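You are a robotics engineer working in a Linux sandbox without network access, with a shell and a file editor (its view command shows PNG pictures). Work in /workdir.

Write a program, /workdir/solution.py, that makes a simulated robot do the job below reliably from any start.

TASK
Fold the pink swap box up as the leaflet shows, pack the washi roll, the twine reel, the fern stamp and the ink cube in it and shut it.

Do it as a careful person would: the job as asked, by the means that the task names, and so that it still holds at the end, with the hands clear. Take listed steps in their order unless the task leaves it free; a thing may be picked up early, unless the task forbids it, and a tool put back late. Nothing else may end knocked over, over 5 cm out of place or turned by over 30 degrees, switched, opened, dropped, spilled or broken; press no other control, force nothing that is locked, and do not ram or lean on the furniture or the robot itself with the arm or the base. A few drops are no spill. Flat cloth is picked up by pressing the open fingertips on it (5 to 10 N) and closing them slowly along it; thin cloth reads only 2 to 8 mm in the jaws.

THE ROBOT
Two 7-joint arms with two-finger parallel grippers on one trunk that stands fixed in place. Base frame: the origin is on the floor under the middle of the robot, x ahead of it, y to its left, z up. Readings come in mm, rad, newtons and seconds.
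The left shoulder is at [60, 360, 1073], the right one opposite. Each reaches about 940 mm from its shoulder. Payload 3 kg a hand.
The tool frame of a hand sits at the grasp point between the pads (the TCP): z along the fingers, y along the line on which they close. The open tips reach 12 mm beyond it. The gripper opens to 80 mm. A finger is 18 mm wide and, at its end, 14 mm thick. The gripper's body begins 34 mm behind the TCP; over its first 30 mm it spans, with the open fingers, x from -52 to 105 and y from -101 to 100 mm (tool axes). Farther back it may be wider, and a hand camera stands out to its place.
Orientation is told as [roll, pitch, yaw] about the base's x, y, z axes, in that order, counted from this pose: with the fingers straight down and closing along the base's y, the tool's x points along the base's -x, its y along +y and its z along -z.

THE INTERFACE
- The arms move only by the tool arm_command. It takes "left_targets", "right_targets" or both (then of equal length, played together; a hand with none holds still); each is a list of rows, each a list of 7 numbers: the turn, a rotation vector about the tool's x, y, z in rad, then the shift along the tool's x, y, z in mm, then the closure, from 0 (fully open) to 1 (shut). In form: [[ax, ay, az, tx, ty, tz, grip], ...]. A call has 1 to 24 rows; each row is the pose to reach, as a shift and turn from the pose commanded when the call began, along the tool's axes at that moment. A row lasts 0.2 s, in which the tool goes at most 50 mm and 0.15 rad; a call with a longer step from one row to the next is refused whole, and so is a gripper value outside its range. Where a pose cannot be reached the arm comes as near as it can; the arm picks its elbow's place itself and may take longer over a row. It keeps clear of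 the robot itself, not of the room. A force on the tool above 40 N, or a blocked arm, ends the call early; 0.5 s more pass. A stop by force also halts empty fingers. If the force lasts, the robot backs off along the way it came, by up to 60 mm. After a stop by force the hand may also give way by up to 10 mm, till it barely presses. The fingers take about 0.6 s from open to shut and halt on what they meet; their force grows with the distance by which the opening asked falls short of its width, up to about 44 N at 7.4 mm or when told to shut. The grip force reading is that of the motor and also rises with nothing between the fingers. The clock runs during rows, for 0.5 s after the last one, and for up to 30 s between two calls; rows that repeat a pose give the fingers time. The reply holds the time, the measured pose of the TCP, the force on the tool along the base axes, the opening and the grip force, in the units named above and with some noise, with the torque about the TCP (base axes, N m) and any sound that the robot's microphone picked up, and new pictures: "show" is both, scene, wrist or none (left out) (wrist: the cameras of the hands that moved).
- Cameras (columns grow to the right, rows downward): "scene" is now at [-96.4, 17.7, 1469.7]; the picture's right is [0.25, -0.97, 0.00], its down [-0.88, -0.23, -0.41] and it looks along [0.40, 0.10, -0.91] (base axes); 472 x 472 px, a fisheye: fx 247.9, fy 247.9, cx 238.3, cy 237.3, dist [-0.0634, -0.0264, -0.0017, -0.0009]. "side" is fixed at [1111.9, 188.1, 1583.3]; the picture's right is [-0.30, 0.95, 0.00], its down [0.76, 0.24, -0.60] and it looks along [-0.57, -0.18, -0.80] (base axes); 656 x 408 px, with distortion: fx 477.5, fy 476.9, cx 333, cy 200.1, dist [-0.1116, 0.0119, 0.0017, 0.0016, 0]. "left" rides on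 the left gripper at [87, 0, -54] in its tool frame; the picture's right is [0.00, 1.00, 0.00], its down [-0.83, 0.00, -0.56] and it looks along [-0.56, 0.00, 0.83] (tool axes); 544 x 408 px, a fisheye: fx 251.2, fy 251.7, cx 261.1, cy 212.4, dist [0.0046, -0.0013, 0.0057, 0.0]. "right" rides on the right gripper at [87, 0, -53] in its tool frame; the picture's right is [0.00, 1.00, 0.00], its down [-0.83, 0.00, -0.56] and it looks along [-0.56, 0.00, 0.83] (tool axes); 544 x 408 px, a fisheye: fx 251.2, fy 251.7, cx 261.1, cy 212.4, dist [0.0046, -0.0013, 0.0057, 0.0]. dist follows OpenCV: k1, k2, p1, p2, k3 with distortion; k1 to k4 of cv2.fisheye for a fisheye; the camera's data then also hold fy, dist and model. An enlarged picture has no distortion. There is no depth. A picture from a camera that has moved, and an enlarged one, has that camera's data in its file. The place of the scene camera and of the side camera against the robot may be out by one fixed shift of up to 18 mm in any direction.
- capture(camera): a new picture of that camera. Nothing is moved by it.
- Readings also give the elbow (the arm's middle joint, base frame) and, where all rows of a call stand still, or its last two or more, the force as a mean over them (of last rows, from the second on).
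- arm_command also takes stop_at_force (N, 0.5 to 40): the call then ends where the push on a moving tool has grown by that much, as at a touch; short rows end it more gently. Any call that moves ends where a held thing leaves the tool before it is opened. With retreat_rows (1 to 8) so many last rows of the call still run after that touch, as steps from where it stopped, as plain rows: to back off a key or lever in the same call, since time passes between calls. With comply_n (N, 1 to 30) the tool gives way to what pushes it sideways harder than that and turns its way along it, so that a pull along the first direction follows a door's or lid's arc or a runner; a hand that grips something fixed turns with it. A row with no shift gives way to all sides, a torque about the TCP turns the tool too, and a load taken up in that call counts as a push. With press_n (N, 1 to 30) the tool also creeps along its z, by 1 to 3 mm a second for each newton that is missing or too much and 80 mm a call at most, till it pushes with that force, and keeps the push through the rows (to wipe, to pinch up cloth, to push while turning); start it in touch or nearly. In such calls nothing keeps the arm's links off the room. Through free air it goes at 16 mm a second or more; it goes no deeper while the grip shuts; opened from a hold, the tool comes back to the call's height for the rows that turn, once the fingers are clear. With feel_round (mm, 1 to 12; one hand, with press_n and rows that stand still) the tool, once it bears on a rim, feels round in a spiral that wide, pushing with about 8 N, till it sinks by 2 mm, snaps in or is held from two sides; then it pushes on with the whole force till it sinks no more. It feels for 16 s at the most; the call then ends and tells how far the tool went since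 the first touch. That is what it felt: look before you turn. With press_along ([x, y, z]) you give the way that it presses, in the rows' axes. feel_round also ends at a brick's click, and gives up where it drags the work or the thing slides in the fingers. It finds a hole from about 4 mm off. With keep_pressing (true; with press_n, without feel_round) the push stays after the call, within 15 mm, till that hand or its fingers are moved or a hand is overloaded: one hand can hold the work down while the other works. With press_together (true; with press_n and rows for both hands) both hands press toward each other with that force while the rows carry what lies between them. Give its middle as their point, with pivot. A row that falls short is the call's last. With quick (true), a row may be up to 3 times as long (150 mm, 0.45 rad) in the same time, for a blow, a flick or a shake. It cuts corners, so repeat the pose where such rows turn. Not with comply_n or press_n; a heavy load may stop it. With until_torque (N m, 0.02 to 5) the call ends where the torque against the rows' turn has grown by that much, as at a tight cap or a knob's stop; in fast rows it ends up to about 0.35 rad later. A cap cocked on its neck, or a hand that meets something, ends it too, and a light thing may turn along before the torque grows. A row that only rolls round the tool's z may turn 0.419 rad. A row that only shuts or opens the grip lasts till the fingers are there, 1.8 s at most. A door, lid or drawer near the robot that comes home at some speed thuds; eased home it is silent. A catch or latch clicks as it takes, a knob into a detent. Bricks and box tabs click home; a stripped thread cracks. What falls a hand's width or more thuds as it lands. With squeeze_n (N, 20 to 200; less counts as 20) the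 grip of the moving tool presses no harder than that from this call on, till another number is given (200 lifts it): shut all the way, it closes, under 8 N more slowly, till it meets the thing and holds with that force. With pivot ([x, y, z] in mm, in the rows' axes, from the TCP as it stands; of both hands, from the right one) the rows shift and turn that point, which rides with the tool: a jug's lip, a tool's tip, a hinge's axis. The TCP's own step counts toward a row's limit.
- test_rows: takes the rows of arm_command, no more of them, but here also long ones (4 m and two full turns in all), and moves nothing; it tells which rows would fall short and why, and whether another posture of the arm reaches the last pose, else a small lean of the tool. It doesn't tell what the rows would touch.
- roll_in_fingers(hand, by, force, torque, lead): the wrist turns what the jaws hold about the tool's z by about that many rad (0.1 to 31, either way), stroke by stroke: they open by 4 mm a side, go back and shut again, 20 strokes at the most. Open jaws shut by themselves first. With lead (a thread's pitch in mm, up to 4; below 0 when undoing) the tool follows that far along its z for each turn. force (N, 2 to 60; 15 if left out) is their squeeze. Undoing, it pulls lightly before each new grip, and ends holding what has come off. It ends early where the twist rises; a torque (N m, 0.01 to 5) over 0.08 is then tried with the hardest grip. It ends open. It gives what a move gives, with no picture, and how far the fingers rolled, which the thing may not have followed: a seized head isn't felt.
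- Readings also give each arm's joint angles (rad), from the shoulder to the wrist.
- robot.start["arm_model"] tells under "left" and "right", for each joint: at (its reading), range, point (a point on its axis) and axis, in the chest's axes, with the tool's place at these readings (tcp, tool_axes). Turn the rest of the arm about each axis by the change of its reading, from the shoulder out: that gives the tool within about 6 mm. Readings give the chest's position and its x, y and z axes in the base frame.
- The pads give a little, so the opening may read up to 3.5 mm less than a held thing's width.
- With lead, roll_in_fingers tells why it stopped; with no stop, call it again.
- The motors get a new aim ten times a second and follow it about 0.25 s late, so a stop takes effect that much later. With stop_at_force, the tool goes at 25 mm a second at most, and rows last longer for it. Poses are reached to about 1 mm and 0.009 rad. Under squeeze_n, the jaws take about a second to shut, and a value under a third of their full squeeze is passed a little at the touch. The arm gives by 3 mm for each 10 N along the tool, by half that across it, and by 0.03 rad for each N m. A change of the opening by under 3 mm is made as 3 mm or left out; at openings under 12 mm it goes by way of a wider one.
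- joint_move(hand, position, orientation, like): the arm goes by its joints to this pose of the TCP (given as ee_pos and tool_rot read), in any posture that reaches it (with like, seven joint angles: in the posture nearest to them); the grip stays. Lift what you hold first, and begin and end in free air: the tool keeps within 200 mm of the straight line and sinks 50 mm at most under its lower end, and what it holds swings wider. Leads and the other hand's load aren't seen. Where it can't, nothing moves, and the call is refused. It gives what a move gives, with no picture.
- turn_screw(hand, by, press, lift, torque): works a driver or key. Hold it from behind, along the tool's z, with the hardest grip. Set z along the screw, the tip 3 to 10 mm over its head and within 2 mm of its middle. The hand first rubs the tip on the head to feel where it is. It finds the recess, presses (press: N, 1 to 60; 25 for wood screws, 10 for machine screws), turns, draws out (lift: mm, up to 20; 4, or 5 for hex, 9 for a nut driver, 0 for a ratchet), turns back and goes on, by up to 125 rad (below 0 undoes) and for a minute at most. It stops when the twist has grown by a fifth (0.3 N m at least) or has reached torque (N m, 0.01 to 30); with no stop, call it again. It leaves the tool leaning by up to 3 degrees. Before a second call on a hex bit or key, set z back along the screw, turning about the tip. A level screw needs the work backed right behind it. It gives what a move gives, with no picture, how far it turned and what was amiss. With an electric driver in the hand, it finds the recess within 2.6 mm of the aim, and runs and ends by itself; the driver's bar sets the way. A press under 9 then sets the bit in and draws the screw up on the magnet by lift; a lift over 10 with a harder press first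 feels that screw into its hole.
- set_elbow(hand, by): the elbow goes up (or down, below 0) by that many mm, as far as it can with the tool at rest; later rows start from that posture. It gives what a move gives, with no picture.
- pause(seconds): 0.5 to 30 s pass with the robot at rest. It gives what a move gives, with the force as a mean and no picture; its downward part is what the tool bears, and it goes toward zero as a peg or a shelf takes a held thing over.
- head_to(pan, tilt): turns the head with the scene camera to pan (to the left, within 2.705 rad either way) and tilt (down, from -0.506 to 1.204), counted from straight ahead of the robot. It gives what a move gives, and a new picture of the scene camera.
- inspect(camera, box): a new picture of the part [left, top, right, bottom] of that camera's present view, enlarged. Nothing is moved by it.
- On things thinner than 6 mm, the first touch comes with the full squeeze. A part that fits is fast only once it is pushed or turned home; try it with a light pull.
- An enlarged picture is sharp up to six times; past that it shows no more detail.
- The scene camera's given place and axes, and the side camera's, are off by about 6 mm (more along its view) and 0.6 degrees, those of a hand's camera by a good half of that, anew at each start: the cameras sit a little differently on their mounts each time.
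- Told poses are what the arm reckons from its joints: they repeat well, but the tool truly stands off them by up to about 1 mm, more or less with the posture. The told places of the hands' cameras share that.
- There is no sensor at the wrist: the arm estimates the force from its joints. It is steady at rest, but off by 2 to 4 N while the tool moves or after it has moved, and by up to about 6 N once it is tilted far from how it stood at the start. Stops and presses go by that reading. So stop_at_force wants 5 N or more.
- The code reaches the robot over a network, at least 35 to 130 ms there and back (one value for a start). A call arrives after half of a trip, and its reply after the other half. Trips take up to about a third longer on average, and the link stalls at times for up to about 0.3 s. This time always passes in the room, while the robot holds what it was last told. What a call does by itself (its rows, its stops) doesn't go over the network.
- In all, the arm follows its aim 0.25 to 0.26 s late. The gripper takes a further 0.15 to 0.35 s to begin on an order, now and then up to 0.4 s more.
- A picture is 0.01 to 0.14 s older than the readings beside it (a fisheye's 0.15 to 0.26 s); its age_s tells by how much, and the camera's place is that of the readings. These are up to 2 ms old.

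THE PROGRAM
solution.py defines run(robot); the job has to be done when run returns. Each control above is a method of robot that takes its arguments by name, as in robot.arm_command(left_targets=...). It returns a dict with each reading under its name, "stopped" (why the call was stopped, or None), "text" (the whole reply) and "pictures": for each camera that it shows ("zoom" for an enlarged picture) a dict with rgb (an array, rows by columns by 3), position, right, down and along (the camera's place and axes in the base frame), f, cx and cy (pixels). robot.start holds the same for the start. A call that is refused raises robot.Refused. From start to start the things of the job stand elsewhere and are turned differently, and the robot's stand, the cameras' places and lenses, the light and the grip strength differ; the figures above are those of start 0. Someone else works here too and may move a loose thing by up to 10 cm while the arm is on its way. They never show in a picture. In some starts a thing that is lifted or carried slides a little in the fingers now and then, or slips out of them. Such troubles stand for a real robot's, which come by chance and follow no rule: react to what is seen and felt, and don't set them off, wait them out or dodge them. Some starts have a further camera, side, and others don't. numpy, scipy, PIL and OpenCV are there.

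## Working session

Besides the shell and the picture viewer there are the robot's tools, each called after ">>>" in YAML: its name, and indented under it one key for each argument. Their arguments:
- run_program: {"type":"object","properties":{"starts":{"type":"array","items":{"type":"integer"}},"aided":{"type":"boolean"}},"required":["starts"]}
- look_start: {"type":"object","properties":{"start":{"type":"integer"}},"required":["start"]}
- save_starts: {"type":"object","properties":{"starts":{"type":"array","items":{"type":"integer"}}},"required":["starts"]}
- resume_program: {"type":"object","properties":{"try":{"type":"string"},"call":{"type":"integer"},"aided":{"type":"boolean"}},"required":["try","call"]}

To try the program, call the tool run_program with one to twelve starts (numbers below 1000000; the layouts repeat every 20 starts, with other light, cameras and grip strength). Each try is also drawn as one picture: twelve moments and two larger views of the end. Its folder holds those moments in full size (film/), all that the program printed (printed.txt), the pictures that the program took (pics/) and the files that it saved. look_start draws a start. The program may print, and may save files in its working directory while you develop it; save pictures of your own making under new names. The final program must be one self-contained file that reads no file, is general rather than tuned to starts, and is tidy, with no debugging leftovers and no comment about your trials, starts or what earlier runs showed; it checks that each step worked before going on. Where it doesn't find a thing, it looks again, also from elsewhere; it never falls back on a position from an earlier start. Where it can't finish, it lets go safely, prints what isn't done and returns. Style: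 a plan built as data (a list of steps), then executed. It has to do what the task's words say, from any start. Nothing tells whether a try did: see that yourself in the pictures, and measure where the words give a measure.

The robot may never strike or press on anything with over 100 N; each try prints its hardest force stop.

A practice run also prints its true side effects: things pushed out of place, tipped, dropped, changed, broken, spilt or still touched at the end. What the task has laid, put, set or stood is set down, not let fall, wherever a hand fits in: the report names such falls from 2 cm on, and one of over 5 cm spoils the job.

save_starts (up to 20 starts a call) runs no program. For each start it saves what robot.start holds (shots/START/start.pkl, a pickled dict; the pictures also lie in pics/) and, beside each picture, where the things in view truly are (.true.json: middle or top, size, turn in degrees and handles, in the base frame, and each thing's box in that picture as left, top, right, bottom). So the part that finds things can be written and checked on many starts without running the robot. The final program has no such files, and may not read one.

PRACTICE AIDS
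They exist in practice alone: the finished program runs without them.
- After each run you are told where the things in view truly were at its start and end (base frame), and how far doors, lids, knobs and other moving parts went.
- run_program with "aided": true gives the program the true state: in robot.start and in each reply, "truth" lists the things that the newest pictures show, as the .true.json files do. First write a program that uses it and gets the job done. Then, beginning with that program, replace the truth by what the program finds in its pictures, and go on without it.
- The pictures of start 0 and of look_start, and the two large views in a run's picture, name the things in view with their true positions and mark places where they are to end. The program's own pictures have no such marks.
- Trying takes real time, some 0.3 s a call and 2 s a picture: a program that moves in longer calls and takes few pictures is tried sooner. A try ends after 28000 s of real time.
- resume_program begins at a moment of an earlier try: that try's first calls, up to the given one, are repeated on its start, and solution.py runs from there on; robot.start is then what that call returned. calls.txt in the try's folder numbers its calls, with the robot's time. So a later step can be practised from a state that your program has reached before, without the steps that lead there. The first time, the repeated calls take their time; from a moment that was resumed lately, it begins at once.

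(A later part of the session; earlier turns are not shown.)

```bash
cd /workdir; cat src/4c_goods.py src/4b_sight.py
```

```text
# ---------------------------------------------------------------------------------------------- the goods in pictures

TINTS = np.array([[2.5, -2.5, 0], [0, -2.5, 2.5], [1 / 3, 1 / 3, 1 / 3]], np.float32).T
TEMPLATE_HALF = 50
SIDE_SHADE = 0.35                           # an upright face is this much darker than a level one


def tints(rgb):
    """Colours as two hues and a shade, such that a change of the light only shifts them."""
    return np.log(rgb + 20) @ TINTS


def distance_to(item, points):
    """How far points in an item's own axes lie outside the outline of its top."""
    x, y = points[..., 0], points[..., 1]
    if not item.period:
        return np.hypot(x, y) - item.width / 2
    return np.maximum(abs(x) - item.length / 2, abs(y) - item.width / 2)


def paint_item(spot, step, ground, eye):
    """An item and a margin of ground as seen from eye, drawn on the level of its middle, and their mask."""
    item, looks = spot.item, spot.item.looks
    x, y = np.meshgrid(*[np.arange(-TEMPLATE_HALF, TEMPLATE_HALF + step / 2, step)] * 2)
    points, eye = np.dstack((x, y, 0 * x)) @ spot.axes, (eye - spot.middle) @ spot.axes
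    rays = (eye - points) / np.linalg.norm(eye - points, axis=2, keepdims=True)

    def crossing(height):
        """How far along each line of sight it crosses this height over the item's foot."""
        return np.clip((height - item.height / 2 - points[..., 2:]) / (rays[..., 2:] + 1e-9), -45, 45)

    def miss(low, high):
        """How far each line of sight passes outside the slice between two heights."""
        return distance_to(item, points + rays * np.linspace(crossing(low), crossing(high), 9)).min(axis=0)

    facing = 1 if eye[2] > 0 else -1
    face, light = points + rays * crossing(item.height * (facing > 0)), facing * spot.axes[2, 2]
    printed, shade = facing > 0 or not looks.underside, SIDE_SHADE * (1 - light)
    layers = [(miss(low, high) + 1 + back, vec(*colour) + SIDE_SHADE * (1 - light ** 2))
              for low, high, back, colour in looks.bands[::facing]]
    layers.append((distance_to(item, face), vec(*looks.top if printed else looks.underside) - shade))
    layers += [(b * (np.linalg.norm(face @ turn(z=angle)[:, :2] / (a, b), axis=2) - 1), vec(*colour) - shade)
               for a, b, angle, colour in looks.marks if printed]
    picture = np.zeros(3) + ground
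    for distance, colour in layers:
        picture = picture + np.clip(0.5 - distance / 2, 0, 1)[..., None] * (colour - picture)
    mask = cv2.distanceTransform((miss(0, item.height) > 0).astype(np.uint8), cv2.DIST_L2, 5) < 5.5 / step
    return (picture @ TINTS).astype(np.float32), mask.astype(np.float32)


def match_item(view, guess, yaws, half, step, ground_at):
    """The best fit of an item, turned by one of these yaws, within half of a guess: its score up to 1 and its spot."""
    image = tints(view.from_above(view.rgb, guess.middle, half + TEMPLATE_HALF, step))
    unseen = np.isnan(image[..., 0])
    image[unseen] = 0
    best = -1.0, guess

    def sums(values, weights):
        return cv2.matchTemplate(values.astype(np.float32), weights, cv2.TM_CCORR)

    for yaw in yaws:
        template, mask = paint_item(guess.moved(yaw=yaw), step, ground_at(guess.middle), view.position)
        mask /= mask.sum()
        template -= np.tensordot(mask, template)
        variance = sums((image ** 2).sum(axis=2), mask) - sum(sums(image[..., k], mask) ** 2 for k in range(3))
        score = 2 * sums(image, template * mask[..., None]) / (variance + np.tensordot(mask, template ** 2).sum())
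        score[sums(unseen, mask) > 0.08] = -1
        _, value, _, place = cv2.minMaxLoc(score)
        if value > best[0]:
            best = value, guess.moved(vec(*vec(*place) * step - half, 0), yaw)
    return best


def find_item(view, item, way, level, middle, half, ground_at):
    """The score and the spot of an item that lies in this way on a level, within about half of a point."""
    guess = Spot(item, vec(*middle[:2], level), way)
    guess = guess.moved(guess.height / 2 * UP)
    period = item.period if abs(way[2, 2]) > 0.9 else 360
    tiles = np.arange(-(half // 64), half // 64 + 1) * 64
    _, spot = max((match_item(view, guess.moved((x, y, 0)), np.arange(0, period or 1, 15), 36, 2, ground_at)
                   for x in tiles for y in tiles), key=lambda fit: fit[0])
    return match_item(view, spot, span(-12, 12, 1.5) if period else [0], 5, 0.5, ground_at)


def paint_over(view, spot):
    """Takes an item out of a view by giving it the colour of what lies round it."""
    points = spot.middle + 1.25 * spot.hull
    inside = view.cover([points[cv2.convexHull(view.project(points).astype(np.float32), returnPoints=False)[:, 0]]])
    ring = (cv2.dilate(inside, np.ones((15, 15))) > inside) & ~view.hidden
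    if ring.any():
        view.rgb[(inside > 0) & ~view.hidden] = np.median(view.rgb[ring], axis=0)


def find_change(before, after, box, middle):
    """How clearly something has turned up between two sets of views, up to 1, and the middle of that thing."""
    step = 4
    across, heights = np.arange(-180, 181, step), np.arange(4, 81, step)
    points = middle + np.stack(np.meshgrid(across, across, heights), axis=-1)
    changes = []
    for old, new in zip(before, after):
        was, now = (tints(read(view.rgb, view.project(points))) for view in (old, new))
        hidden = box.first_hit(new, points.reshape(-1, 3)).reshape(points.shape[:3]) > 0
        changes.append(np.where(hidden, np.nan, np.clip(np.linalg.norm(now - was, axis=3) / 0.3 - 0.7, 0, 1)))
    witnesses = np.isfinite(changes).sum(axis=0)
    solid = np.nan_to_num(np.fmin.reduce(changes)) * np.where(witnesses > 1, 1, 0.8 - heights / 100)
    dense = gaussian_filter(solid, 11 / step, mode='constant')
    near = np.linalg.norm(points - points.reshape(-1, 3)[dense.argmax()], axis=3) < 28
    return dense.max(), np.average(points[near], axis=0, weights=solid[near] + 1e-6)

def search_blank(views, table, middle, half, step):
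    """The x, y and yaw at which the flat blank covers most pink, and the share of it that is pink."""
    middle = vec(*middle[:2], table + CARD)
    tops = np.array([view.from_above(np.where(view.hidden, np.nan, view.pink), middle, half, step) for view in views])
    pink = (np.nansum(tops, axis=0) / np.maximum(np.isfinite(tops).sum(axis=0), 1)).astype(np.float32)
    grid = np.arange(-round(312 / step), round(312 / step) + 1) * step
    best = (-1.0, None)
    for yaw in span(-60, 60, step / 2):
        flat = np.dstack(np.meshgrid(grid, grid)) @ turn(z=yaw)[:2, :2] + FLAT_ORIGIN
        mask = np.minimum(cv2.remap(FLAT_BLANK, flat.astype(np.float32), None, cv2.INTER_NEAREST), 1)
        _, share, _, spot = cv2.minMaxLoc(cv2.filter2D(pink, -1, mask / mask.sum(), borderType=cv2.BORDER_CONSTANT))
        if share > best[0]:
            best = share, vec(*middle[:2] + vec(*spot) * step - half, yaw)
    return best[::-1]


def track_box(views, table, guesses, loose):
    """The state of the box that explains the pictures best, and the share of its edges that fit."""
    unit = np.eye(len(guesses[0]))
    creases = [3 + CREASES.index(name) for name in loose]

    def moves(mm, degrees=0):
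        shifts = [unit[0] * mm, unit[1] * mm, unit[2] * mm / 3, (unit[2] + unit[0]) * mm / 3]
        bends = [unit[k] for k in creases] + [unit[k] - unit[k + 1] for k in creases if k + 1 in creases]
        return shifts + [bend * degrees for bend in bends if degrees]

    def rough(state):
        return overlap(views, Shape(state, table))

    def fine(state):
        doubt = min(np.minimum(abs(state - guess)[creases], 30).sum() for guess in guesses)
        return likeness(views, Shape(state, table)) - 3 * doubt

    def scan(score, state, step):
        for k in creases:
            trials = [state + unit[k] * (angle - state[k]) for angle in span(-36, 135, step)]
            state = max([state] + trials, key=score)
        return state

    def approach(guess):
        state = climb(rough, guess, moves(18) + moves(6) + moves(2))
        return climb(fine, scan(fine, state, 9), moves(2, 5))

    state = max(map(approach, guesses), key=fine)
    state = climb(fine, scan(fine, state, 4.5), moves(1, 2))
    spread = np.r_[3, 3, 1, np.full(len(CREASES), 1.0)]
    spread[creases] = 3
    state, shares = fit_edges(views, state, spread, lambda numbers: Shape(numbers, table), (3, 2))
    return state, np.median(shares)


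def find_edge(views, table, place):
    """A point and the yaw of the table's near edge: the line of strongest colour step before the blank."""
    half = 330
    middle, offsets = vec(place[0] - 250, place[1] - 40, table), np.arange(-half, half + 1)
    total, count = np.zeros((2, len(offsets), len(offsets)), np.float32)
    for view in views:
        top = np.log(view.from_above(view.rgb, middle, half) + 20)
        step = np.tanh(2 * np.linalg.norm(np.roll(top, -2, axis=1) - np.roll(top, 2, axis=1), axis=2))
        card = cv2.dilate((view.from_above(view.pink, middle, half) > 0).astype(np.uint8), np.ones((11, 11)))
        usable = np.isfinite(step) & (card == 0) & (middle[0] + offsets < view.position[0] - 10)
        total += np.where(usable, step, 0)
        count += usable
    best = 0.0, None, None
    for yaw in span(-12, 12, 0.25):
        shear = np.array([[1, np.tan(np.radians(yaw)), -half * np.tan(np.radians(yaw))], [0, 1, 0]])
        sums, counts = (cv2.warpAffine(image, shear, image.shape).sum(axis=0) for image in (total, count))
        line = np.convolve(sums / (counts + 150), (1, 2, 3, 2, 1), 'same') / 9 * (abs(offsets) < 160)
        if line.max() > best[0]:
            best = line.max(), middle[:2] + (offsets[line.argmax()], 0), yaw
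    if best[0] < 0.25:
        raise Trouble("the table's edge is not to be seen")
    return best[1:]


# ---------------------------------------------------------------------------------------------- what is known

CAMERAS = HANDS + ('scene',)
USUAL_TABLE_HEIGHT = 750.0                  # only where the search begins
GOOD_MATCH = 0.62                           # of an item with its looks
FAIR_MATCH = 0.42                           # enough where the item is known to be; it may lean or stand in shade
CLEAR_CHANGE = 0.15                         # of the pictures where an item has turned up
GOOD_SHARE = 0.4                            # of the box's edges found in a picture


class Sight:
    """What the cameras have told of the table, the box and the goods."""

    def __init__(self, robot, arms):
        self.robot, self.arms = robot, arms
        self.mounts = dict.fromkeys(CAMERAS, np.zeros(6))
        self.window = None                  # the part of the scene camera's picture that is enlarged
        self.views = []                     # of the last look; the scene camera's is the last one
        self.background = []                # earlier views, without the item that is being packed
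        self.table = USUAL_TABLE_HEIGHT
        self.edge_point = self.edge_yaw = self.tray_middle = self.tray_end = None
        self.place = None                   # x, y and yaw of the box's floor
        self.doubted_place = np.full(3, np.nan)
        self.angles = dict.fromkeys(CREASES, 0.0)
        self.spots = {}

    def edge_at(self, y):
        return self.edge_point[0] - (y - self.edge_point[1]) * np.tan(np.radians(self.edge_yaw))

    def shape(self):
        return Shape(np.r_[self.place, list(self.angles.values())], self.table)

    def in_box_frame(self, points):
        return (points[..., :2] - self.place[:2]) @ turn(z=self.place[2])[:2, :2]

    def is_in_box(self, point):
        return np.all(abs(self.in_box_frame(point)) < (FLOOR_X, FLOOR_Y))

    def ground_at(self, point):
        return BOX_PINK if self.is_in_box(point) else (0, 0, 0)

    def shift_box(self, place):
        """Takes the box to be at a new place, and with it what stands in it."""
        for name, spot in self.spots.items():
            if self.is_in_box(spot.middle):
                middle = place[:2] + turn(z=place[2])[:2, :2] @ self.in_box_frame(spot.middle)
                self.spots[name] = spot.moved(vec(*middle - spot.middle[:2], 0), place[2] - self.place[2])
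        self.place = place

    def view(self, camera):
        if camera in HANDS:
            picture = self.robot.capture(camera=camera)['pictures'][camera]
            blinds = gripper_blinds(self.arms.measured(camera))
        else:
            picture = self.robot.inspect(camera=camera, box=self.window)['pictures']['zoom']
            blinds = [disc for hand in HANDS
                      for disc in arm_blinds(self.arms.measured(hand), self.arms.elbow(hand), picture)]
        return View(picture, camera, self.mounts[camera], blinds)

    def spot_blank(self):
        """Finds the blank roughly, turning the head as needed, and picks the window round the work."""
        for pan, tilt in ((0.2, 0.95), (0.7, 0.95), (-0.4, 0.95), (0.2, 0.6)):
            view = View(self.robot.head_to(pan=pan, tilt=tilt)['pictures']['scene'], 'scene', np.zeros(6))
            place, share = search_blank([view], self.table, (650, 0), 700, 5)
            if share > 0.2:
                break
        else:
            raise Trouble('the pink blank is not to be seen')
        self.place = place
        corners = view.project(np.array([(place[0] + x, y, self.table) for x in (-290, 170)
                                         for y in (min(place[1], 60) - 200, max(place[1], 200) + 340)]))
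        self.window = [int(v) for corner in (corners.min(axis=0), corners.max(axis=0))
                       for v in np.clip(corner, 0, view.rgb.shape[1::-1])]

    def calibrate(self, views, table_is_felt=False):
        """Fits the blank's place, the table's height and the cameras' mounts to views of the flat blank."""
        def build(numbers):
            self.mounts = dict(zip(CAMERAS, numbers[4:].reshape(-1, 6)))
            for view in views:
                view.remount(self.mounts[view.camera])
            return Shape(np.r_[numbers[:3], np.zeros(len(CREASES))], numbers[3])

        numbers = np.r_[self.place, self.table, np.zeros(6 * len(CAMERAS))]
        spread = np.r_[20, 20, 10, 0.01 if table_is_felt else 20, [3, 3, 3, 0.4, 0.4, 0.4] * 2, 12, 12, 12, 1, 1, 1]
        close = [view for view in views if view.camera in HANDS]
        if not table_is_felt:
            numbers[:3], _ = search_blank(close, self.table, self.place, 450, 3)
        unit = np.eye(len(numbers))
        moves = [unit[k] * size for size in (6, 2) for k in range(3 if table_is_felt else 4)]
        numbers = climb(lambda trial: overlap(close, build(trial)), numbers, moves)
        moves = [unit[k] * size for size in (6, 2) for k in (-6, -5, -4)]
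        numbers = climb(lambda trial: overlap([v for v in views if v not in close], build(trial)), numbers, moves)
        numbers, shares = fit_edges(views, numbers, spread, build)
        if min(shares) < GOOD_SHARE:
            raise Trouble('the pictures do not agree on where the blank lies')
        self.place, self.table, self.views = numbers[:3], numbers[3], views

    def find_box(self, loose, expected):
        """Updates the box's place and the loose creases, given the angles aimed at. Returns whether it is seen."""
        views = [self.view(camera) for camera in CAMERAS]
        guesses = [np.r_[self.place, list(angles.values())] for angles in (self.angles, self.angles | expected)]
        state, share = track_box(views, self.table, guesses, loose)
        if share < GOOD_SHARE:
            return False
        self.shift_box(state[:3])
        self.angles, self.views = dict(zip(CREASES, state[3:])), views
        self.true_scene_camera(state)
        return True

    def true_scene_camera(self, state):
        """Trues the scene camera a little further; the box's raised walls tell more than the flat blank does."""
        def build(numbers):
            self.views[-1].remount(numbers[:6])
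            return Shape(numbers[6:], self.table)

        spread = np.r_[2, 2, 2, 0.2, 0.2, 0.2, 3, 3, 1, np.ones(len(CREASES))]
        numbers, _ = fit_edges(self.views, np.r_[self.mounts['scene'], state], spread, build, (5, 3))
        self.mounts['scene'] = numbers[:6]

    def check_box_stayed(self):
        """Makes sure that no pink has turned up beside the box, unless a full look has answered that doubt."""
        if np.allclose(self.place, self.doubted_place, atol=4):
            return
        before, now = self.views[-1], self.view('scene')
        box = self.shape().cover(now)
        known = cv2.dilate(box | (before.pink > -0.3) | before.hidden, np.ones((9, 9)))
        beside = cv2.dilate(box, np.ones((81, 81))) > known
        if cv2.erode((beside & (now.pink > 0.6)).astype(np.uint8), np.ones((2, 2))).sum() > 200:
            self.doubted_place = self.place.copy()
            raise Trouble('the box seems to have been moved')

    def others(self, item):
        return [spot for spot in self.spots.values() if spot.item is not item]

    def fits(self, view, item, middle, half):
        """The scores and spots of an item round a point; once it has lost its footing, in any way that it can lie."""
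        upright = item.name not in self.spots or self.spots[item.name].is_upright
        return [find_item(view, item, way, self.table + FOOT, middle, half, self.ground_at)
                for way in item.ways_to_lie()[:1 if upright else None]]

    def note(self, fits, least):
        """Notes the best of these fits, if it is good enough. Returns whether it is."""
        score, spot = max(fits, key=lambda fit: fit[0], default=(0, None))
        if score > least:
            self.spots[spot.item.name] = spot
        return score > least

    def find(self, view, item, middle, half, least=GOOD_MATCH):
        """Looks for an item round a point, apart from the other goods. Returns whether it is found."""
        return self.note([(score, spot) for score, spot in self.fits(view, item, middle, half)
                          if all(other.gap_to(spot.middle[:2]) > 5 for other in self.others(item))], least)

    def confirm(self, view, item):
        """Looks for an item where it is thought to be. Returns whether it is seen to lie flat there."""
        last = self.spots[item.name]
        return self.note([(score, spot) for score, spot in self.fits(view, item, last.middle, 0)
                          if np.linalg.norm(spot.middle - last.middle) < 15],
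                         GOOD_MATCH if last.axes is None else FAIR_MATCH)

    def watch(self, item):
        """Keeps the views of the last look, without the item, to trace it by if it should get lost."""
        self.background = self.views
        for view in self.background:
            paint_over(view, self.spots[item.name])

    def trace(self, item):
        """Looks for the watched item where the views of the last look have changed. Returns whether it is found."""
        self.background[-1].remount(self.mounts['scene'])
        last = vec(*self.spots[item.name].middle[:2], self.table)
        score, middle = find_change(self.background, self.views, self.shape(), last)
        return self.note([(score, Spot(item, middle))], CLEAR_CHANGE)
```

```bash
cd /workdir; cp -r src /tmp/src_087pre; cp /tmp/solution_081.py /workdir/solution_081_keep.txt; cat src/1_head.py src/2_arms.py; sed -n 85,150p src/3_model.py
```

```text
"""Folds the pink swap box as its leaflet shows, packs the four goods in it and shuts it.

Lengths are in mm and angles in degrees. Most places are given in the box frame: its origin lies on
the table under the middle of the box's floor, x points to the far side, y to the lid and z up.
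"""
import re
from dataclasses import dataclass, field
from functools import partial
from itertools import product
from typing import Callable, NamedTuple, Optional

import cv2
import numpy as np
from scipy.ndimage import gaussian_filter, maximum_filter1d
from scipy.optimize import least_squares
from scipy.spatial.transform import Rotation

HANDS = ('left', 'right')
OTHER = {'left': 'right', 'right': 'left'}
UP = np.array([0.0, 0.0, 1.0])


class Trouble(Exception):
    """Something did not go as planned; the step may be tried again."""


def vec(*values):
    return np.array(values, float)


def sin(degrees):
    return np.sin(np.radians(degrees))


def cos(degrees):
    return np.cos(np.radians(degrees))


def turn(x=0.0, y=0.0, z=0.0):
    """The matrix of a rotation vector in degrees."""
    return cv2.Rodrigues(np.radians(vec(x, y, z)))[0]


def wrap(angle, middle=0.0, period=360.0):
    """The like of the angle that lies nearest to the middle."""
    return (angle - middle + period / 2) % period + middle - period / 2


def span(first, last, step):
    """Evenly spaced values from first to last, no further apart than step."""
    return np.linspace(first, last, int(np.ceil(abs(last - first) / step - 1e-9)) + 1)


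# ---------------------------------------------------------------------------------------------- arms

FINGERS_DOWN = np.diag([-1.0, 1.0, -1.0])
TIP = (0, 0, 12)                            # the end of the fingers, in tool axes
WRIST = 207.0                               # from the grasp point back to the wrist's joint
FINGER_WIDTH, FINGER_THICKNESS, FULL_OPENING = 18.0, 13.3, 80.0
SHOULDER = {'left': vec(60, 360), 'right': vec(60, -360)}
SHOULDER_HEIGHT, ARM_LENGTH, WRIST_OFFSET = 1073.0, 695.0, 88.0
MIDDLE_YAW = {'left': -45.0, 'right': 45.0}     # of the wrist's range, seen from the shoulder


def attitude(yaw, to_x=0.0, to_y=0.0):
    """Fingers down and turned by yaw, with the wrist leaning toward x and y by so many degrees."""
    return turn(-to_y, to_x, 0) @ turn(z=yaw) @ FINGERS_DOWN


class Pose(NamedTuple):
    """A place of the tool in the base frame, and the jaws' opening (None keeps it)."""
    position: np.ndarray
    axes: np.ndarray
    width: Optional[float] = None

    def raised(self, by):
        return self._replace(position=self.position + by * UP)

    def shifted(self, x, y):
        return self._replace(position=self.position + (x, y, 0))

    def turned(self, rotation, about):
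        return Pose(about + rotation @ (self.position - about), rotation @ self.axes, self.width)

    @property
    def tip(self):
        return self.position + self.axes @ TIP

    @property
    def yaw(self):
        return wrap(np.degrees(np.arctan2(-self.axes[1, 0], -self.axes[0, 0])), 90)


def reaches(hand, pose):
    """Whether the wrist of a hand that points down stays well within the arm's length."""
    wrist = pose.position - WRIST * pose.axes[:, 2]
    return np.hypot(np.linalg.norm(wrist[:2] - SHOULDER[hand]) - WRIST_OFFSET, wrist[2] - SHOULDER_HEIGHT) < ARM_LENGTH


class Arms:
    """Plays paths of base-frame poses on the robot and keeps its latest readings."""

    def __init__(self, robot):
        self.robot = robot
        self.reply = robot.start
        self.aim = {hand: self.measured(hand)._replace(width=self.opening(hand)) for hand in HANDS}
        self.carrying = False
        self.clicks = 0

    def measured(self, hand):
        axes = Rotation.from_euler('xyz', self.reply[f'{hand}_tool_rot']).as_matrix() @ FINGERS_DOWN
        return Pose(vec(*self.reply[f'{hand}_ee_pos']), axes)

    def opening(self, hand):
        return min(max(self.reply[f'{hand}_width'], 0.0), FULL_OPENING)

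    def force(self, hand):
        return vec(*self.reply[f'{hand}_contact_force'])

    def settle(self, hand):
        """Counts the next rows from where the hand really is."""
        self.aim[hand] = self.measured(hand)._replace(width=self.aim[hand].width)

    def elbow(self, hand):
        return vec(*self.reply[f'{hand}_elbow'])

    def pause(self, seconds):
        self.reply = self.robot.pause(seconds=seconds)

    @staticmethod
    def _numbers(hand, pose):
        """A pose as position, yaw, leans and opening, with the yaw inside the wrist's range."""
        back = -pose.axes[:, 2]
        lean = back[:2] * np.degrees(np.arccos(min(back[2], 1.0))) / max(np.hypot(*back[:2]), 1e-9)
        level = turn(lean[1], -lean[0], 0) @ pose.axes @ FINGERS_DOWN
        reach = pose.position[:2] - SHOULDER[hand]
        middle = MIDDLE_YAW[hand] + np.degrees(np.arctan2(reach[1], reach[0]))
        yaw = wrap(np.degrees(np.arctan2(level[1, 0], level[0, 0])), middle)
        return vec(*pose.position, yaw, *lean, pose.width)

    def _rows(self, paths, step, swing):
        """Cuts the paths into rows of equal count, none longer than step and swing."""
        rows = {hand: [] for hand in paths}
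        start = dict(self.aim)
        for poses in zip(*paths.values()):
            legs = {}
            for hand, pose in zip(paths, poses):
                pose = pose if pose.width is not None else pose._replace(width=start[hand].width)
                legs[hand] = self._numbers(hand, start[hand]), self._numbers(hand, pose)
                start[hand] = pose
            count = max(max(np.linalg.norm((b - a)[:3]) / step, np.linalg.norm((b - a)[3:6]) / swing)
                        for a, b in legs.values())
            for hand, (a, b) in legs.items():
                for n in np.linspace(a, b, max(1, int(np.ceil(count - 1e-6))) + 1)[1:]:
                    rows[hand].append(Pose(n[:3], attitude(*n[3:6]), n[6]))
        return rows

    def _target(self, hand, pose):
        now = self.aim[hand]
        rotation = Rotation.from_matrix(now.axes.T @ pose.axes).as_rotvec()
        closure = np.clip(1 - pose.width / FULL_OPENING, 0, 1)
        return [float(v) for v in (*rotation, *now.axes.T @ (pose.position - now.position), closure)]

    def move(self, paths, step=45.0, swing=6.8, dwell=0, **options):
        """Plays a list of poses for each hand. Returns False where the touch asked for ended it."""
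        rows = self._rows(paths, step, swing)
        rows = {hand: poses + poses[-1:] * dwell for hand, poses in rows.items()}
        while any(rows.values()):
            batch = {hand: poses[:24] for hand, poses in rows.items()}
            targets = {f'{hand}_targets': [self._target(hand, p) for p in batch[hand]] for hand in batch}
            try:
                self.reply = self.robot.arm_command(**targets, **options)
            except self.robot.Refused as refusal:
                raise Trouble(f'a move was refused: {refusal}') from refusal
            text, stopped = self.reply['text'], self.reply['stopped'] or ''
            self.clicks += sum(sounds.count('click') for sounds in re.findall(r'heard:.*', text))
            row = re.search(r'row (\d+)', stopped)
            played = int(row.group(1)) if row else 24
            short = 'out of reach' in text
            for hand, poses in batch.items():
                self.aim[hand] = goal = poses[:played][-1]
                if stopped or short or 'press_n' in options:
                    self.settle(hand)
                if short and np.linalg.norm(self.aim[hand].position - goal.position) > 6:
                    raise Trouble('a pose is out of reach')
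            if 'as much as' in stopped:
                return False
            if stopped and (self.carrying or 'left the tool' not in stopped):
                raise Trouble(stopped)
            rows = {hand: poses[played:] for hand, poses in rows.items()}
            if stopped:
                rows = self._rows(rows, step, swing)
        return True

    def go(self, hand, *poses, **options):
        return self.move({hand: poses}, **options)

    def jaws(self, hand, width, **options):
        self.go(hand, self.aim[hand]._replace(width=width), dwell=3, **options)

    def bear(self, hand, newtons, keep=True):
        """Pushes straight down with a force; with keep the push stays while the other hand works."""
        way = [float(v) for v in -UP @ self.aim[hand].axes]
        self.go(hand, self.aim[hand], dwell=6, press_n=newtons, press_along=way, keep_pressing=keep)

    def rise(self, hand, height):
        """Goes straight up until the fingertips are at that height, if they are lower."""
        if height > self.aim[hand].tip[2] + 1:
            self.go(hand, self.aim[hand].raised(height - self.aim[hand].tip[2]), step=30, dwell=1)
            self.settle(hand)

    def swing_elbow(self, hand, to=0.0, slack=0.12):
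        """Turns the upper arm to an angle in rad, outward from over the arm, and rights a wrist that has flipped."""
        heading, lift, swing, elbow, roll, bend, spin = self.reply[f'{hand}_joint angles']
        flipped = abs(roll) > 2.0
        if abs(swing - to) < slack and not flipped:
            return
        wrist = (0, 0.7, spin + roll) if flipped else (roll, bend, spin)
        like = [float(v) for v in (heading + swing - to, lift * np.cos(swing), to, elbow, *wrist)]
        position = self.measured(hand).position + 60 * UP * flipped
        try:
            self.reply = self.robot.joint_move(hand=hand, position=position.tolist(), like=like,
                                               orientation=list(self.reply[f'{hand}_tool_rot']))
        except self.robot.Refused:
            return
        self.settle(hand)

    def fly(self, hand, pose, height, **options):
        """Goes to a pose by way of free air: up to the height, across, and straight down."""
        self.rise(hand, height)
        above = pose.raised(max(0.0, height - pose.tip[2]))
        self.go(hand, above, dwell=1)
        self.swing_elbow(hand, slack=1.1)
        if above.position[2] > pose.position[2] + 1:
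            self.go(hand, pose, dwell=1, **options)
        self.settle(hand)


        bands=((0, 20, 0, (-1.4, -0.8, -0.8)),),
        top=(-0.7, -0.2, -0.15), marks=((16, 16, 0, WHITE), (14, 14, 0, GREY)))),
    Item('twine reel', 36, 36, 30, 0, slot=(29, 38), slot_yaw=25, looks=Looks(
        bands=((0, 3, 0, WOOD), (3, 27, 2.5, (-0.7, -1.4, -1.35)), (27, 30, 0, WOOD)),
        top=(0.0, -0.2, -0.48))),
    Item('fern stamp', 47.5, 33.5, 22, 180, slot=(29, -23), slot_yaw=180, looks=Looks(
        bands=((0, 3, 1, (-0.9, -1.6, -1.65)), (3, 22, 0, WOOD)),
        top=(0.16, 0.05, -0.18), marks=((22, 6.5, 31, (-0.4, -0.5, -0.7)),), underside=(-0.55, -1.4, -1.45))),
    Item('ink cube', 33, 33, 21, 90, slot=(-30, -23), slot_yaw=180, looks=Looks(
        bands=((0, 10, 0.5, (-1.45, -1.45, -1.4)), (10, 21, 0, (-0.9, -1.2, -1.4))),
        top=(-0.58, -0.9, -1.15), marks=((13.5, 13.5, 0, WHITE),), underside=(-1.2, -1.2, -1.1))),
)
FOOT = 3.5                                  # the goods stand about this high: on the tray or on the card
TRAY_RIM = 12.0
TRAY_HALF, GOODS_HALF = 85.0, 40.0          # from the tray's middle to its rim and to the rows of goods
COMPASS = np.column_stack((cos(np.arange(0, 360, 5)), sin(np.arange(0, 360, 5))))
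CUBE = np.array(list(product((-1, 1), repeat=3)))
DRUM = np.array([(x, y, z) for x, y in COMPASS for z in (-1, 1)])


class Spot(NamedTuple):
    """Where and how an item lies: its middle, and its own axes along length, width and height."""
    item: Item
    middle: np.ndarray
    axes: Optional[np.ndarray] = None       # None while it may lean or lie in any way

    @property
    def hull(self):
        """Points on its edges, counted from its middle; with no axes, points that enclose it however it lies."""
        half = vec(self.item.length, self.item.width, self.item.height) / 2
        corners = (CUBE if self.item.period else DRUM) * half
        return DRUM * np.linalg.norm(corners[0]) if self.axes is None else corners @ self.axes.T

    @property
    def height(self):
        return np.ptp(self.hull[:, 2])

    @property
    def top(self):
        return self.middle[2] + self.height / 2

    @property
    def is_upright(self):
        return self.axes is not None and self.axes[2, 2] > 0.9

    @property
    def rolls(self):
        return not self.item.period and not self.is_upright

    def width(self, yaw):
        """Its size between the jaws of a hand with this yaw."""
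        return np.ptp(self.hull @ turn(z=yaw)[:, 1])

    def gap_to(self, points):
        """How far points lie outside its outline as seen from above."""
        return ((points - self.middle[:2]) @ COMPASS.T - (self.hull[:, :2] @ COMPASS.T).max(axis=0)).max(axis=-1)

    def moved(self, shift=(0, 0, 0), yaw=0.0):
        return Spot(self.item, self.middle + shift, None if self.axes is None else turn(z=yaw) @ self.axes)
```

```bash
cd /workdir; ls runs | tail -20; ls runs/086*/; cat mkr.py; cat src/dev_log.py | head -90
```

```text
078_start75905
079_start75905
080_start1007
080_start108268
080_start42642
081_start300010
081_start311131
081_start322252
081_start333373
081_start344494
081_start355515
081_start366636
081_start377757
081_start388878
081_start399999
082_start140
083_start140
084_start136
085_start136
086_start136
calls.txt
film
film.png
log.txt
pics
printed.txt
solution.py
trace.txt
v01_box.pkl
v02_box.pkl
v03_goods.pkl
v04_box.pkl
v05_trace.pkl
v06_goods.pkl
v07_box.pkl
v08_trace.pkl
v09_goods.pkl
v10_box.pkl
v11_trace.pkl
v12_goods.pkl
v13_box.pkl
v14_trace.pkl
v15_goods.pkl
v16_box.pkl
v17_trace.pkl
v18_goods.pkl
v19_goods.pkl
v20_box.pkl
v21_goods.pkl
v22_box.pkl
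v23_trace.pkl
v24_goods.pkl
v25_box.pkl
v26_trace.pkl
v27_goods.pkl
v28_box.pkl
v29_trace.pkl
v30_goods.pkl
v31_box.pkl
v32_trace.pkl
v33_goods.pkl
v34_box.pkl
v35_trace.pkl
v36_goods.pkl
v37_box.pkl
v38_trace.pkl
v39_goods.pkl
v40_goods.pkl
v41_box.pkl
v42_goods.pkl
v43_box.pkl
v44_trace.pkl
v45_goods.pkl
v46_box.pkl
v47_trace.pkl
v48_goods.pkl
v49_box.pkl
v50_box.pkl
v51_trace.pkl
v52_goods.pkl
v53_goods.pkl
v54_box.pkl
v55_goods.pkl
v56_box.pkl
v57_trace.pkl
v58_goods.pkl
v59_box.pkl
v60_trace.pkl
v61_goods.pkl
v62_goods.pkl
v63_box.pkl
#!/usr/bin/env python3
"""mkr.py RUN vNN 'step words' [watch function names] -> dev build that resumes at a step with the state of that look"""
import sys,glob,pickle,subprocess,re,numpy as np
run,v,step=sys.argv[1:4]; watch=sys.argv[4:]
d=pickle.load(open(glob.glob(f'runs/{run}/{v}_*.pkl')[0],'rb'))
log=open(f'runs/{run}/log.txt').read()
e=re.search(r'edge (\S+) (\S+)',log); t=re.search(r'tray_end (\S+)',log)
spots={}
for f in sorted(glob.glob(f'runs/{run}/v*.pkl')):
    if f.split('/')[-1][:3]>v: break
    for k,x in pickle.load(open(f,'rb'))['truth'].items():
        if k in('washi roll','twine reel','fern stamp','ink cube'): spots[k]=(x['centre'],x['yaw'])
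open('/tmp/dev_resume.py','w').write(f'''
WATCH={watch!r}
_m2=Arms.move
def m2(self,paths,*a,**k):
    import traceback
    fr=[f for f in traceback.extract_stack()[:-1] if f.name not in('go','move','fly','jaws','bear','rise','press')][-1]
    try: return _m2(self,paths,*a,**k)
    finally:
        if fr.name in WATCH:
            cam=CAM[0]
            F=things(self.robot.capture(camera=cam)); 
            T={{TN[k]:v['now'] for k,v in F.items() if k in TN}}; tp=true_place(F) if 'pink swap box' in F else None
            TRACE[-1]=TRACE[-1].replace(' m2:',' '+fr.name+':')+'\\n        '+str(None if tp is None else tp-CUR[0].sight.place)+' '+' '.join(f'{{k.replace(" ","_")}}={{v:.0f}}' for k,v in T.items() if k in SHOW)
            open('trace.txt','w').write('\\n'.join(TRACE))
Arms.move=m2
CAM=['scene']; SHOW=('back wall','lid','tuck','far wing','near wing','far side','near side','front wall')
def run(robot):
    job=Job(robot); s=job.sight
    s.table={float(d['table'])}; s.place=vec(*{[float(x) for x in d['place']]}); s.angles={ {k:float(x) for k,x in d['angles'].items()} }
    s.mounts={{k:vec(*v) for k,v in { {k:[float(y) for y in x] for k,x in d['mounts'].items()} }.items()}}
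    s.edge_point=vec({e.group(1)},150); s.edge_yaw={e.group(2)}; s.tray_end={t.group(1)}
    s.spots={{k:Spot([i for i in ITEMS if i.name==k][0],vec(*p),turn(z=y)) for k,(p,y) in {spots!r}.items()}}; s.tray_middle=np.mean([x.middle for x in s.spots.values()],axis=0)
    s.window=[0,0,400,400]
    view=View(robot.capture(camera='scene')['pictures']['scene'],'scene',np.zeros(6))
    place=vec(*{[float(x) for x in pickle.load(open(glob.glob(f'runs/{run}/v01_*.pkl')[0],'rb'))['p0']]})
    corners = view.project(np.array([(place[0] + x, y, 750) for x in (-290, 170) for y in (min(place[1], 60) - 200, max(place[1], 200) + 340)]))
    s.window = [int(v) for corner in (corners.min(axis=0), corners.max(axis=0)) for v in np.clip(corner, 0, view.rgb.shape[1::-1])]
    job.arms.clicks=2; job.seated=True; job.look((),{{}})
    k=[i for i,st in enumerate(PLAN) if {step!r} in st.name][0]
    for st in PLAN[k:k+STEPS]:
        if not carry_out(job,st): print('Not done',st.name); return
    print('The box part is done')
STEPS=30
''')
subprocess.run(['./mkd.sh','/tmp/dev_resume.py'],check=True)

# ---- development: compare sight with the truth
import pickle,time as _time
TN={'pink swap box '+k:v for k,v in {'right side':'far side','left side':'near side','right back ear':'far back ear','left back ear':'near back ear','right front ear':'far front ear','left front ear':'near front ear','front wall':'front wall','wall top':'wall top','inner wall':'inner wall','back wall':'back wall','lid':'lid','lid flap':'tuck','right lid wing':'far wing','left lid wing':'near wing'}.items()}
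def things(r):
    t=r.get('truth') or []
    return {x['name']:x for x in (t['things'] if isinstance(t,dict) else t)}
def true_place(F):
    M={'back wall':(0,79),'front wall':(0,-79),'left side':(-74,0.5),'right side':(74,0.5)}
    b=F['pink swap box']; A=[(0,0)];B=[b['centre'][:2]]
    for k,v in M.items():
        if 'pink swap box '+k in F: A.append(v);B.append(F['pink swap box '+k]['pivot'][:2])
    A=np.array(A,float);B=np.array(B,float); a=A-A.mean(0); c=B-B.mean(0)
    yaw=np.degrees(np.arctan2((a[:,0]*c[:,1]-a[:,1]*c[:,0]).sum(),(a*c).sum())) if len(A)>1 else b['yaw']
    yaw=np.clip(yaw,b['yaw']-.5,b['yaw']+.5)
    return vec(*(B.mean(0)-turn(z=yaw)[:2,:2]@A.mean(0)),yaw)
class Spy:
    def __init__(s,r): s.r=r; s.F={}
    def __getattr__(s,k):
        f=getattr(s.r,k)
        if k not in('capture','inspect'): return f
        def g(**a):
            x=f(**a); s.F.update(things(x)); return x
        return g
OVERRIDE=False; LOG=dict(n=0,views=[])
_vinit=View.__init__
def vinit(self,picture,camera,mount,blinds=()):
    _vinit(self,picture,camera,mount,blinds); self.args=(dict(picture),camera,np.array(mount),[np.array(b) for b in blinds]); LOG['views'].append(self.args)
View.__init__=vinit
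def dump(s,tag,**k):
    LOG['n']+=1; pickle.dump(dict(views=LOG['views'],truth=s.robot.F,table=s.table,place=s.place,angles=s.angles,mounts=s.mounts,**k),open(f"v{LOG['n']:02d}_{tag}.pkl",'wb')); LOG['views']=[]; s.robot.F={}
_sinit=Sight.__init__
def sinit(self,robot,arms): _sinit(self,Spy(robot),arms)
Sight.__init__=sinit
_cal=Sight.calibrate
def cal(s,views,table_is_felt=False):
    F=s.robot.F; p0=s.place.copy()
    try: _cal(s,views,table_is_felt)
    finally:
        if 'pink swap box' in F: print('   calib from',p0-true_place(F),'err',s.place-true_place(F),'z %.1f'%s.table,*s.mounts.values())
        if not table_is_felt: dump(s,'calib',p0=p0); s.robot.F=F
Sight.calibrate=cal
_fb=Sight.find_box; FIT=[0]; _tb=track_box
def track_box(*a):
    r=_tb(*a); FIT[0]=r[1]; return r
def fb(s,loose,expected):
    s.robot.F={}; LOG['views']=[]; before=np.r_[s.place,list(s.angles.values())]; t=_time.process_time(); ok=_fb(s,loose,expected); s.fit=FIT[0]; F=s.robot.F; LASTF.clear(); LASTF.update(F); t=_time.process_time()-t
    T={TN[k]:v['now'] for k,v in F.items() if k in TN}; tp=true_place(F) if 'pink swap box' in F else None
    print(f'   v{LOG["n"]+1}',s.place,'' if tp is None else s.place-tp,f'fit {s.fit:.2f} {t:.0f}s',' '.join(f'{k.replace(" ","_")}={v:.0f}'+(f'({T[k]:.0f})' if k in T else '') for k,v in s.angles.items() if k in loose or abs(v-T.get(k,v))>8))
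    dump(s,'box',before=before,loose=loose,expected=expected,tp=tp,T=T)
    if OVERRIDE:
        bad=[k for k in T if abs(T[k]-s.angles[k])>9 and k not in('wall top','inner wall')]
        if tp is not None and np.any(abs(tp-s.place)>(5,5,2.5)): bad.append('place')
        if bad:
            print('   OVERRIDE',bad); s.angles.update(T)
            if tp is not None: s.shift_box(tp)
    return ok
Sight.find_box=fb
_fits=Sight.fits
def fits(s,view,item,middle,half):
    r=_fits(s,view,item,middle,half); t=s.robot.F.get(item.name); F=s.robot.F
    print(f'   v{LOG["n"]+1} goods {item.name[:5]}',half,*[f'{sc:.2f}'+(f' {sp.middle-t["centre"]}' if t else '') for sc,sp in r],f'tilt {t.get("tilt")}' if t else 'unseen')
    V=LOG['views'][-1:]; dump(s,'goods',middle=middle,half=half,item=item.name); s.robot.F=F; return r
Sight.fits=fits
_fc=find_change; LASTF={}
def find_change(*a):
    r=_fc(*a); LOG['change']=r; return r
_tr=Sight.trace
def tr(s,item):
    m=s.spots[item.name].middle; t0=_time.process_time(); ok=_tr(s,item); sc,mid=LOG['change']; t=LASTF.get(item.name)
    print(f'   v{LOG["n"]+1} trace {item.name[:5]} {sc:.2f}',t and (mid-t['centre'],'at',s.in_box_frame(vec(*t['centre'])),round(t['centre'][2]-s.table),'tilt',t.get('tilt')),f'{_time.process_time()-t0:.1f}s')
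    dump(s,'trace',before=[v.args for v in s.background],after=[v.args for v in s.views],erased=[(x.middle,x.axes) for x in LOG['erased']],middle=m,item=item.name,t=t)
    return ok
Sight.trace=tr
_w=Sight.watch
def w(s,item):
    if s.background is not s.views: LOG['erased']=[]
    LOG['erased'].append(s.spots[item.name]); _w(s,item)
Sight.watch=w
_ft=PLAN[1].act
def ft(job):
    s=job.sight; print('   edge',s.edge_at(150).round(1),s.edge_yaw); _ft(job); print('   tray_end %.0f'%s.tray_end)
object.__setattr__(PLAN[1],'act',ft)
```

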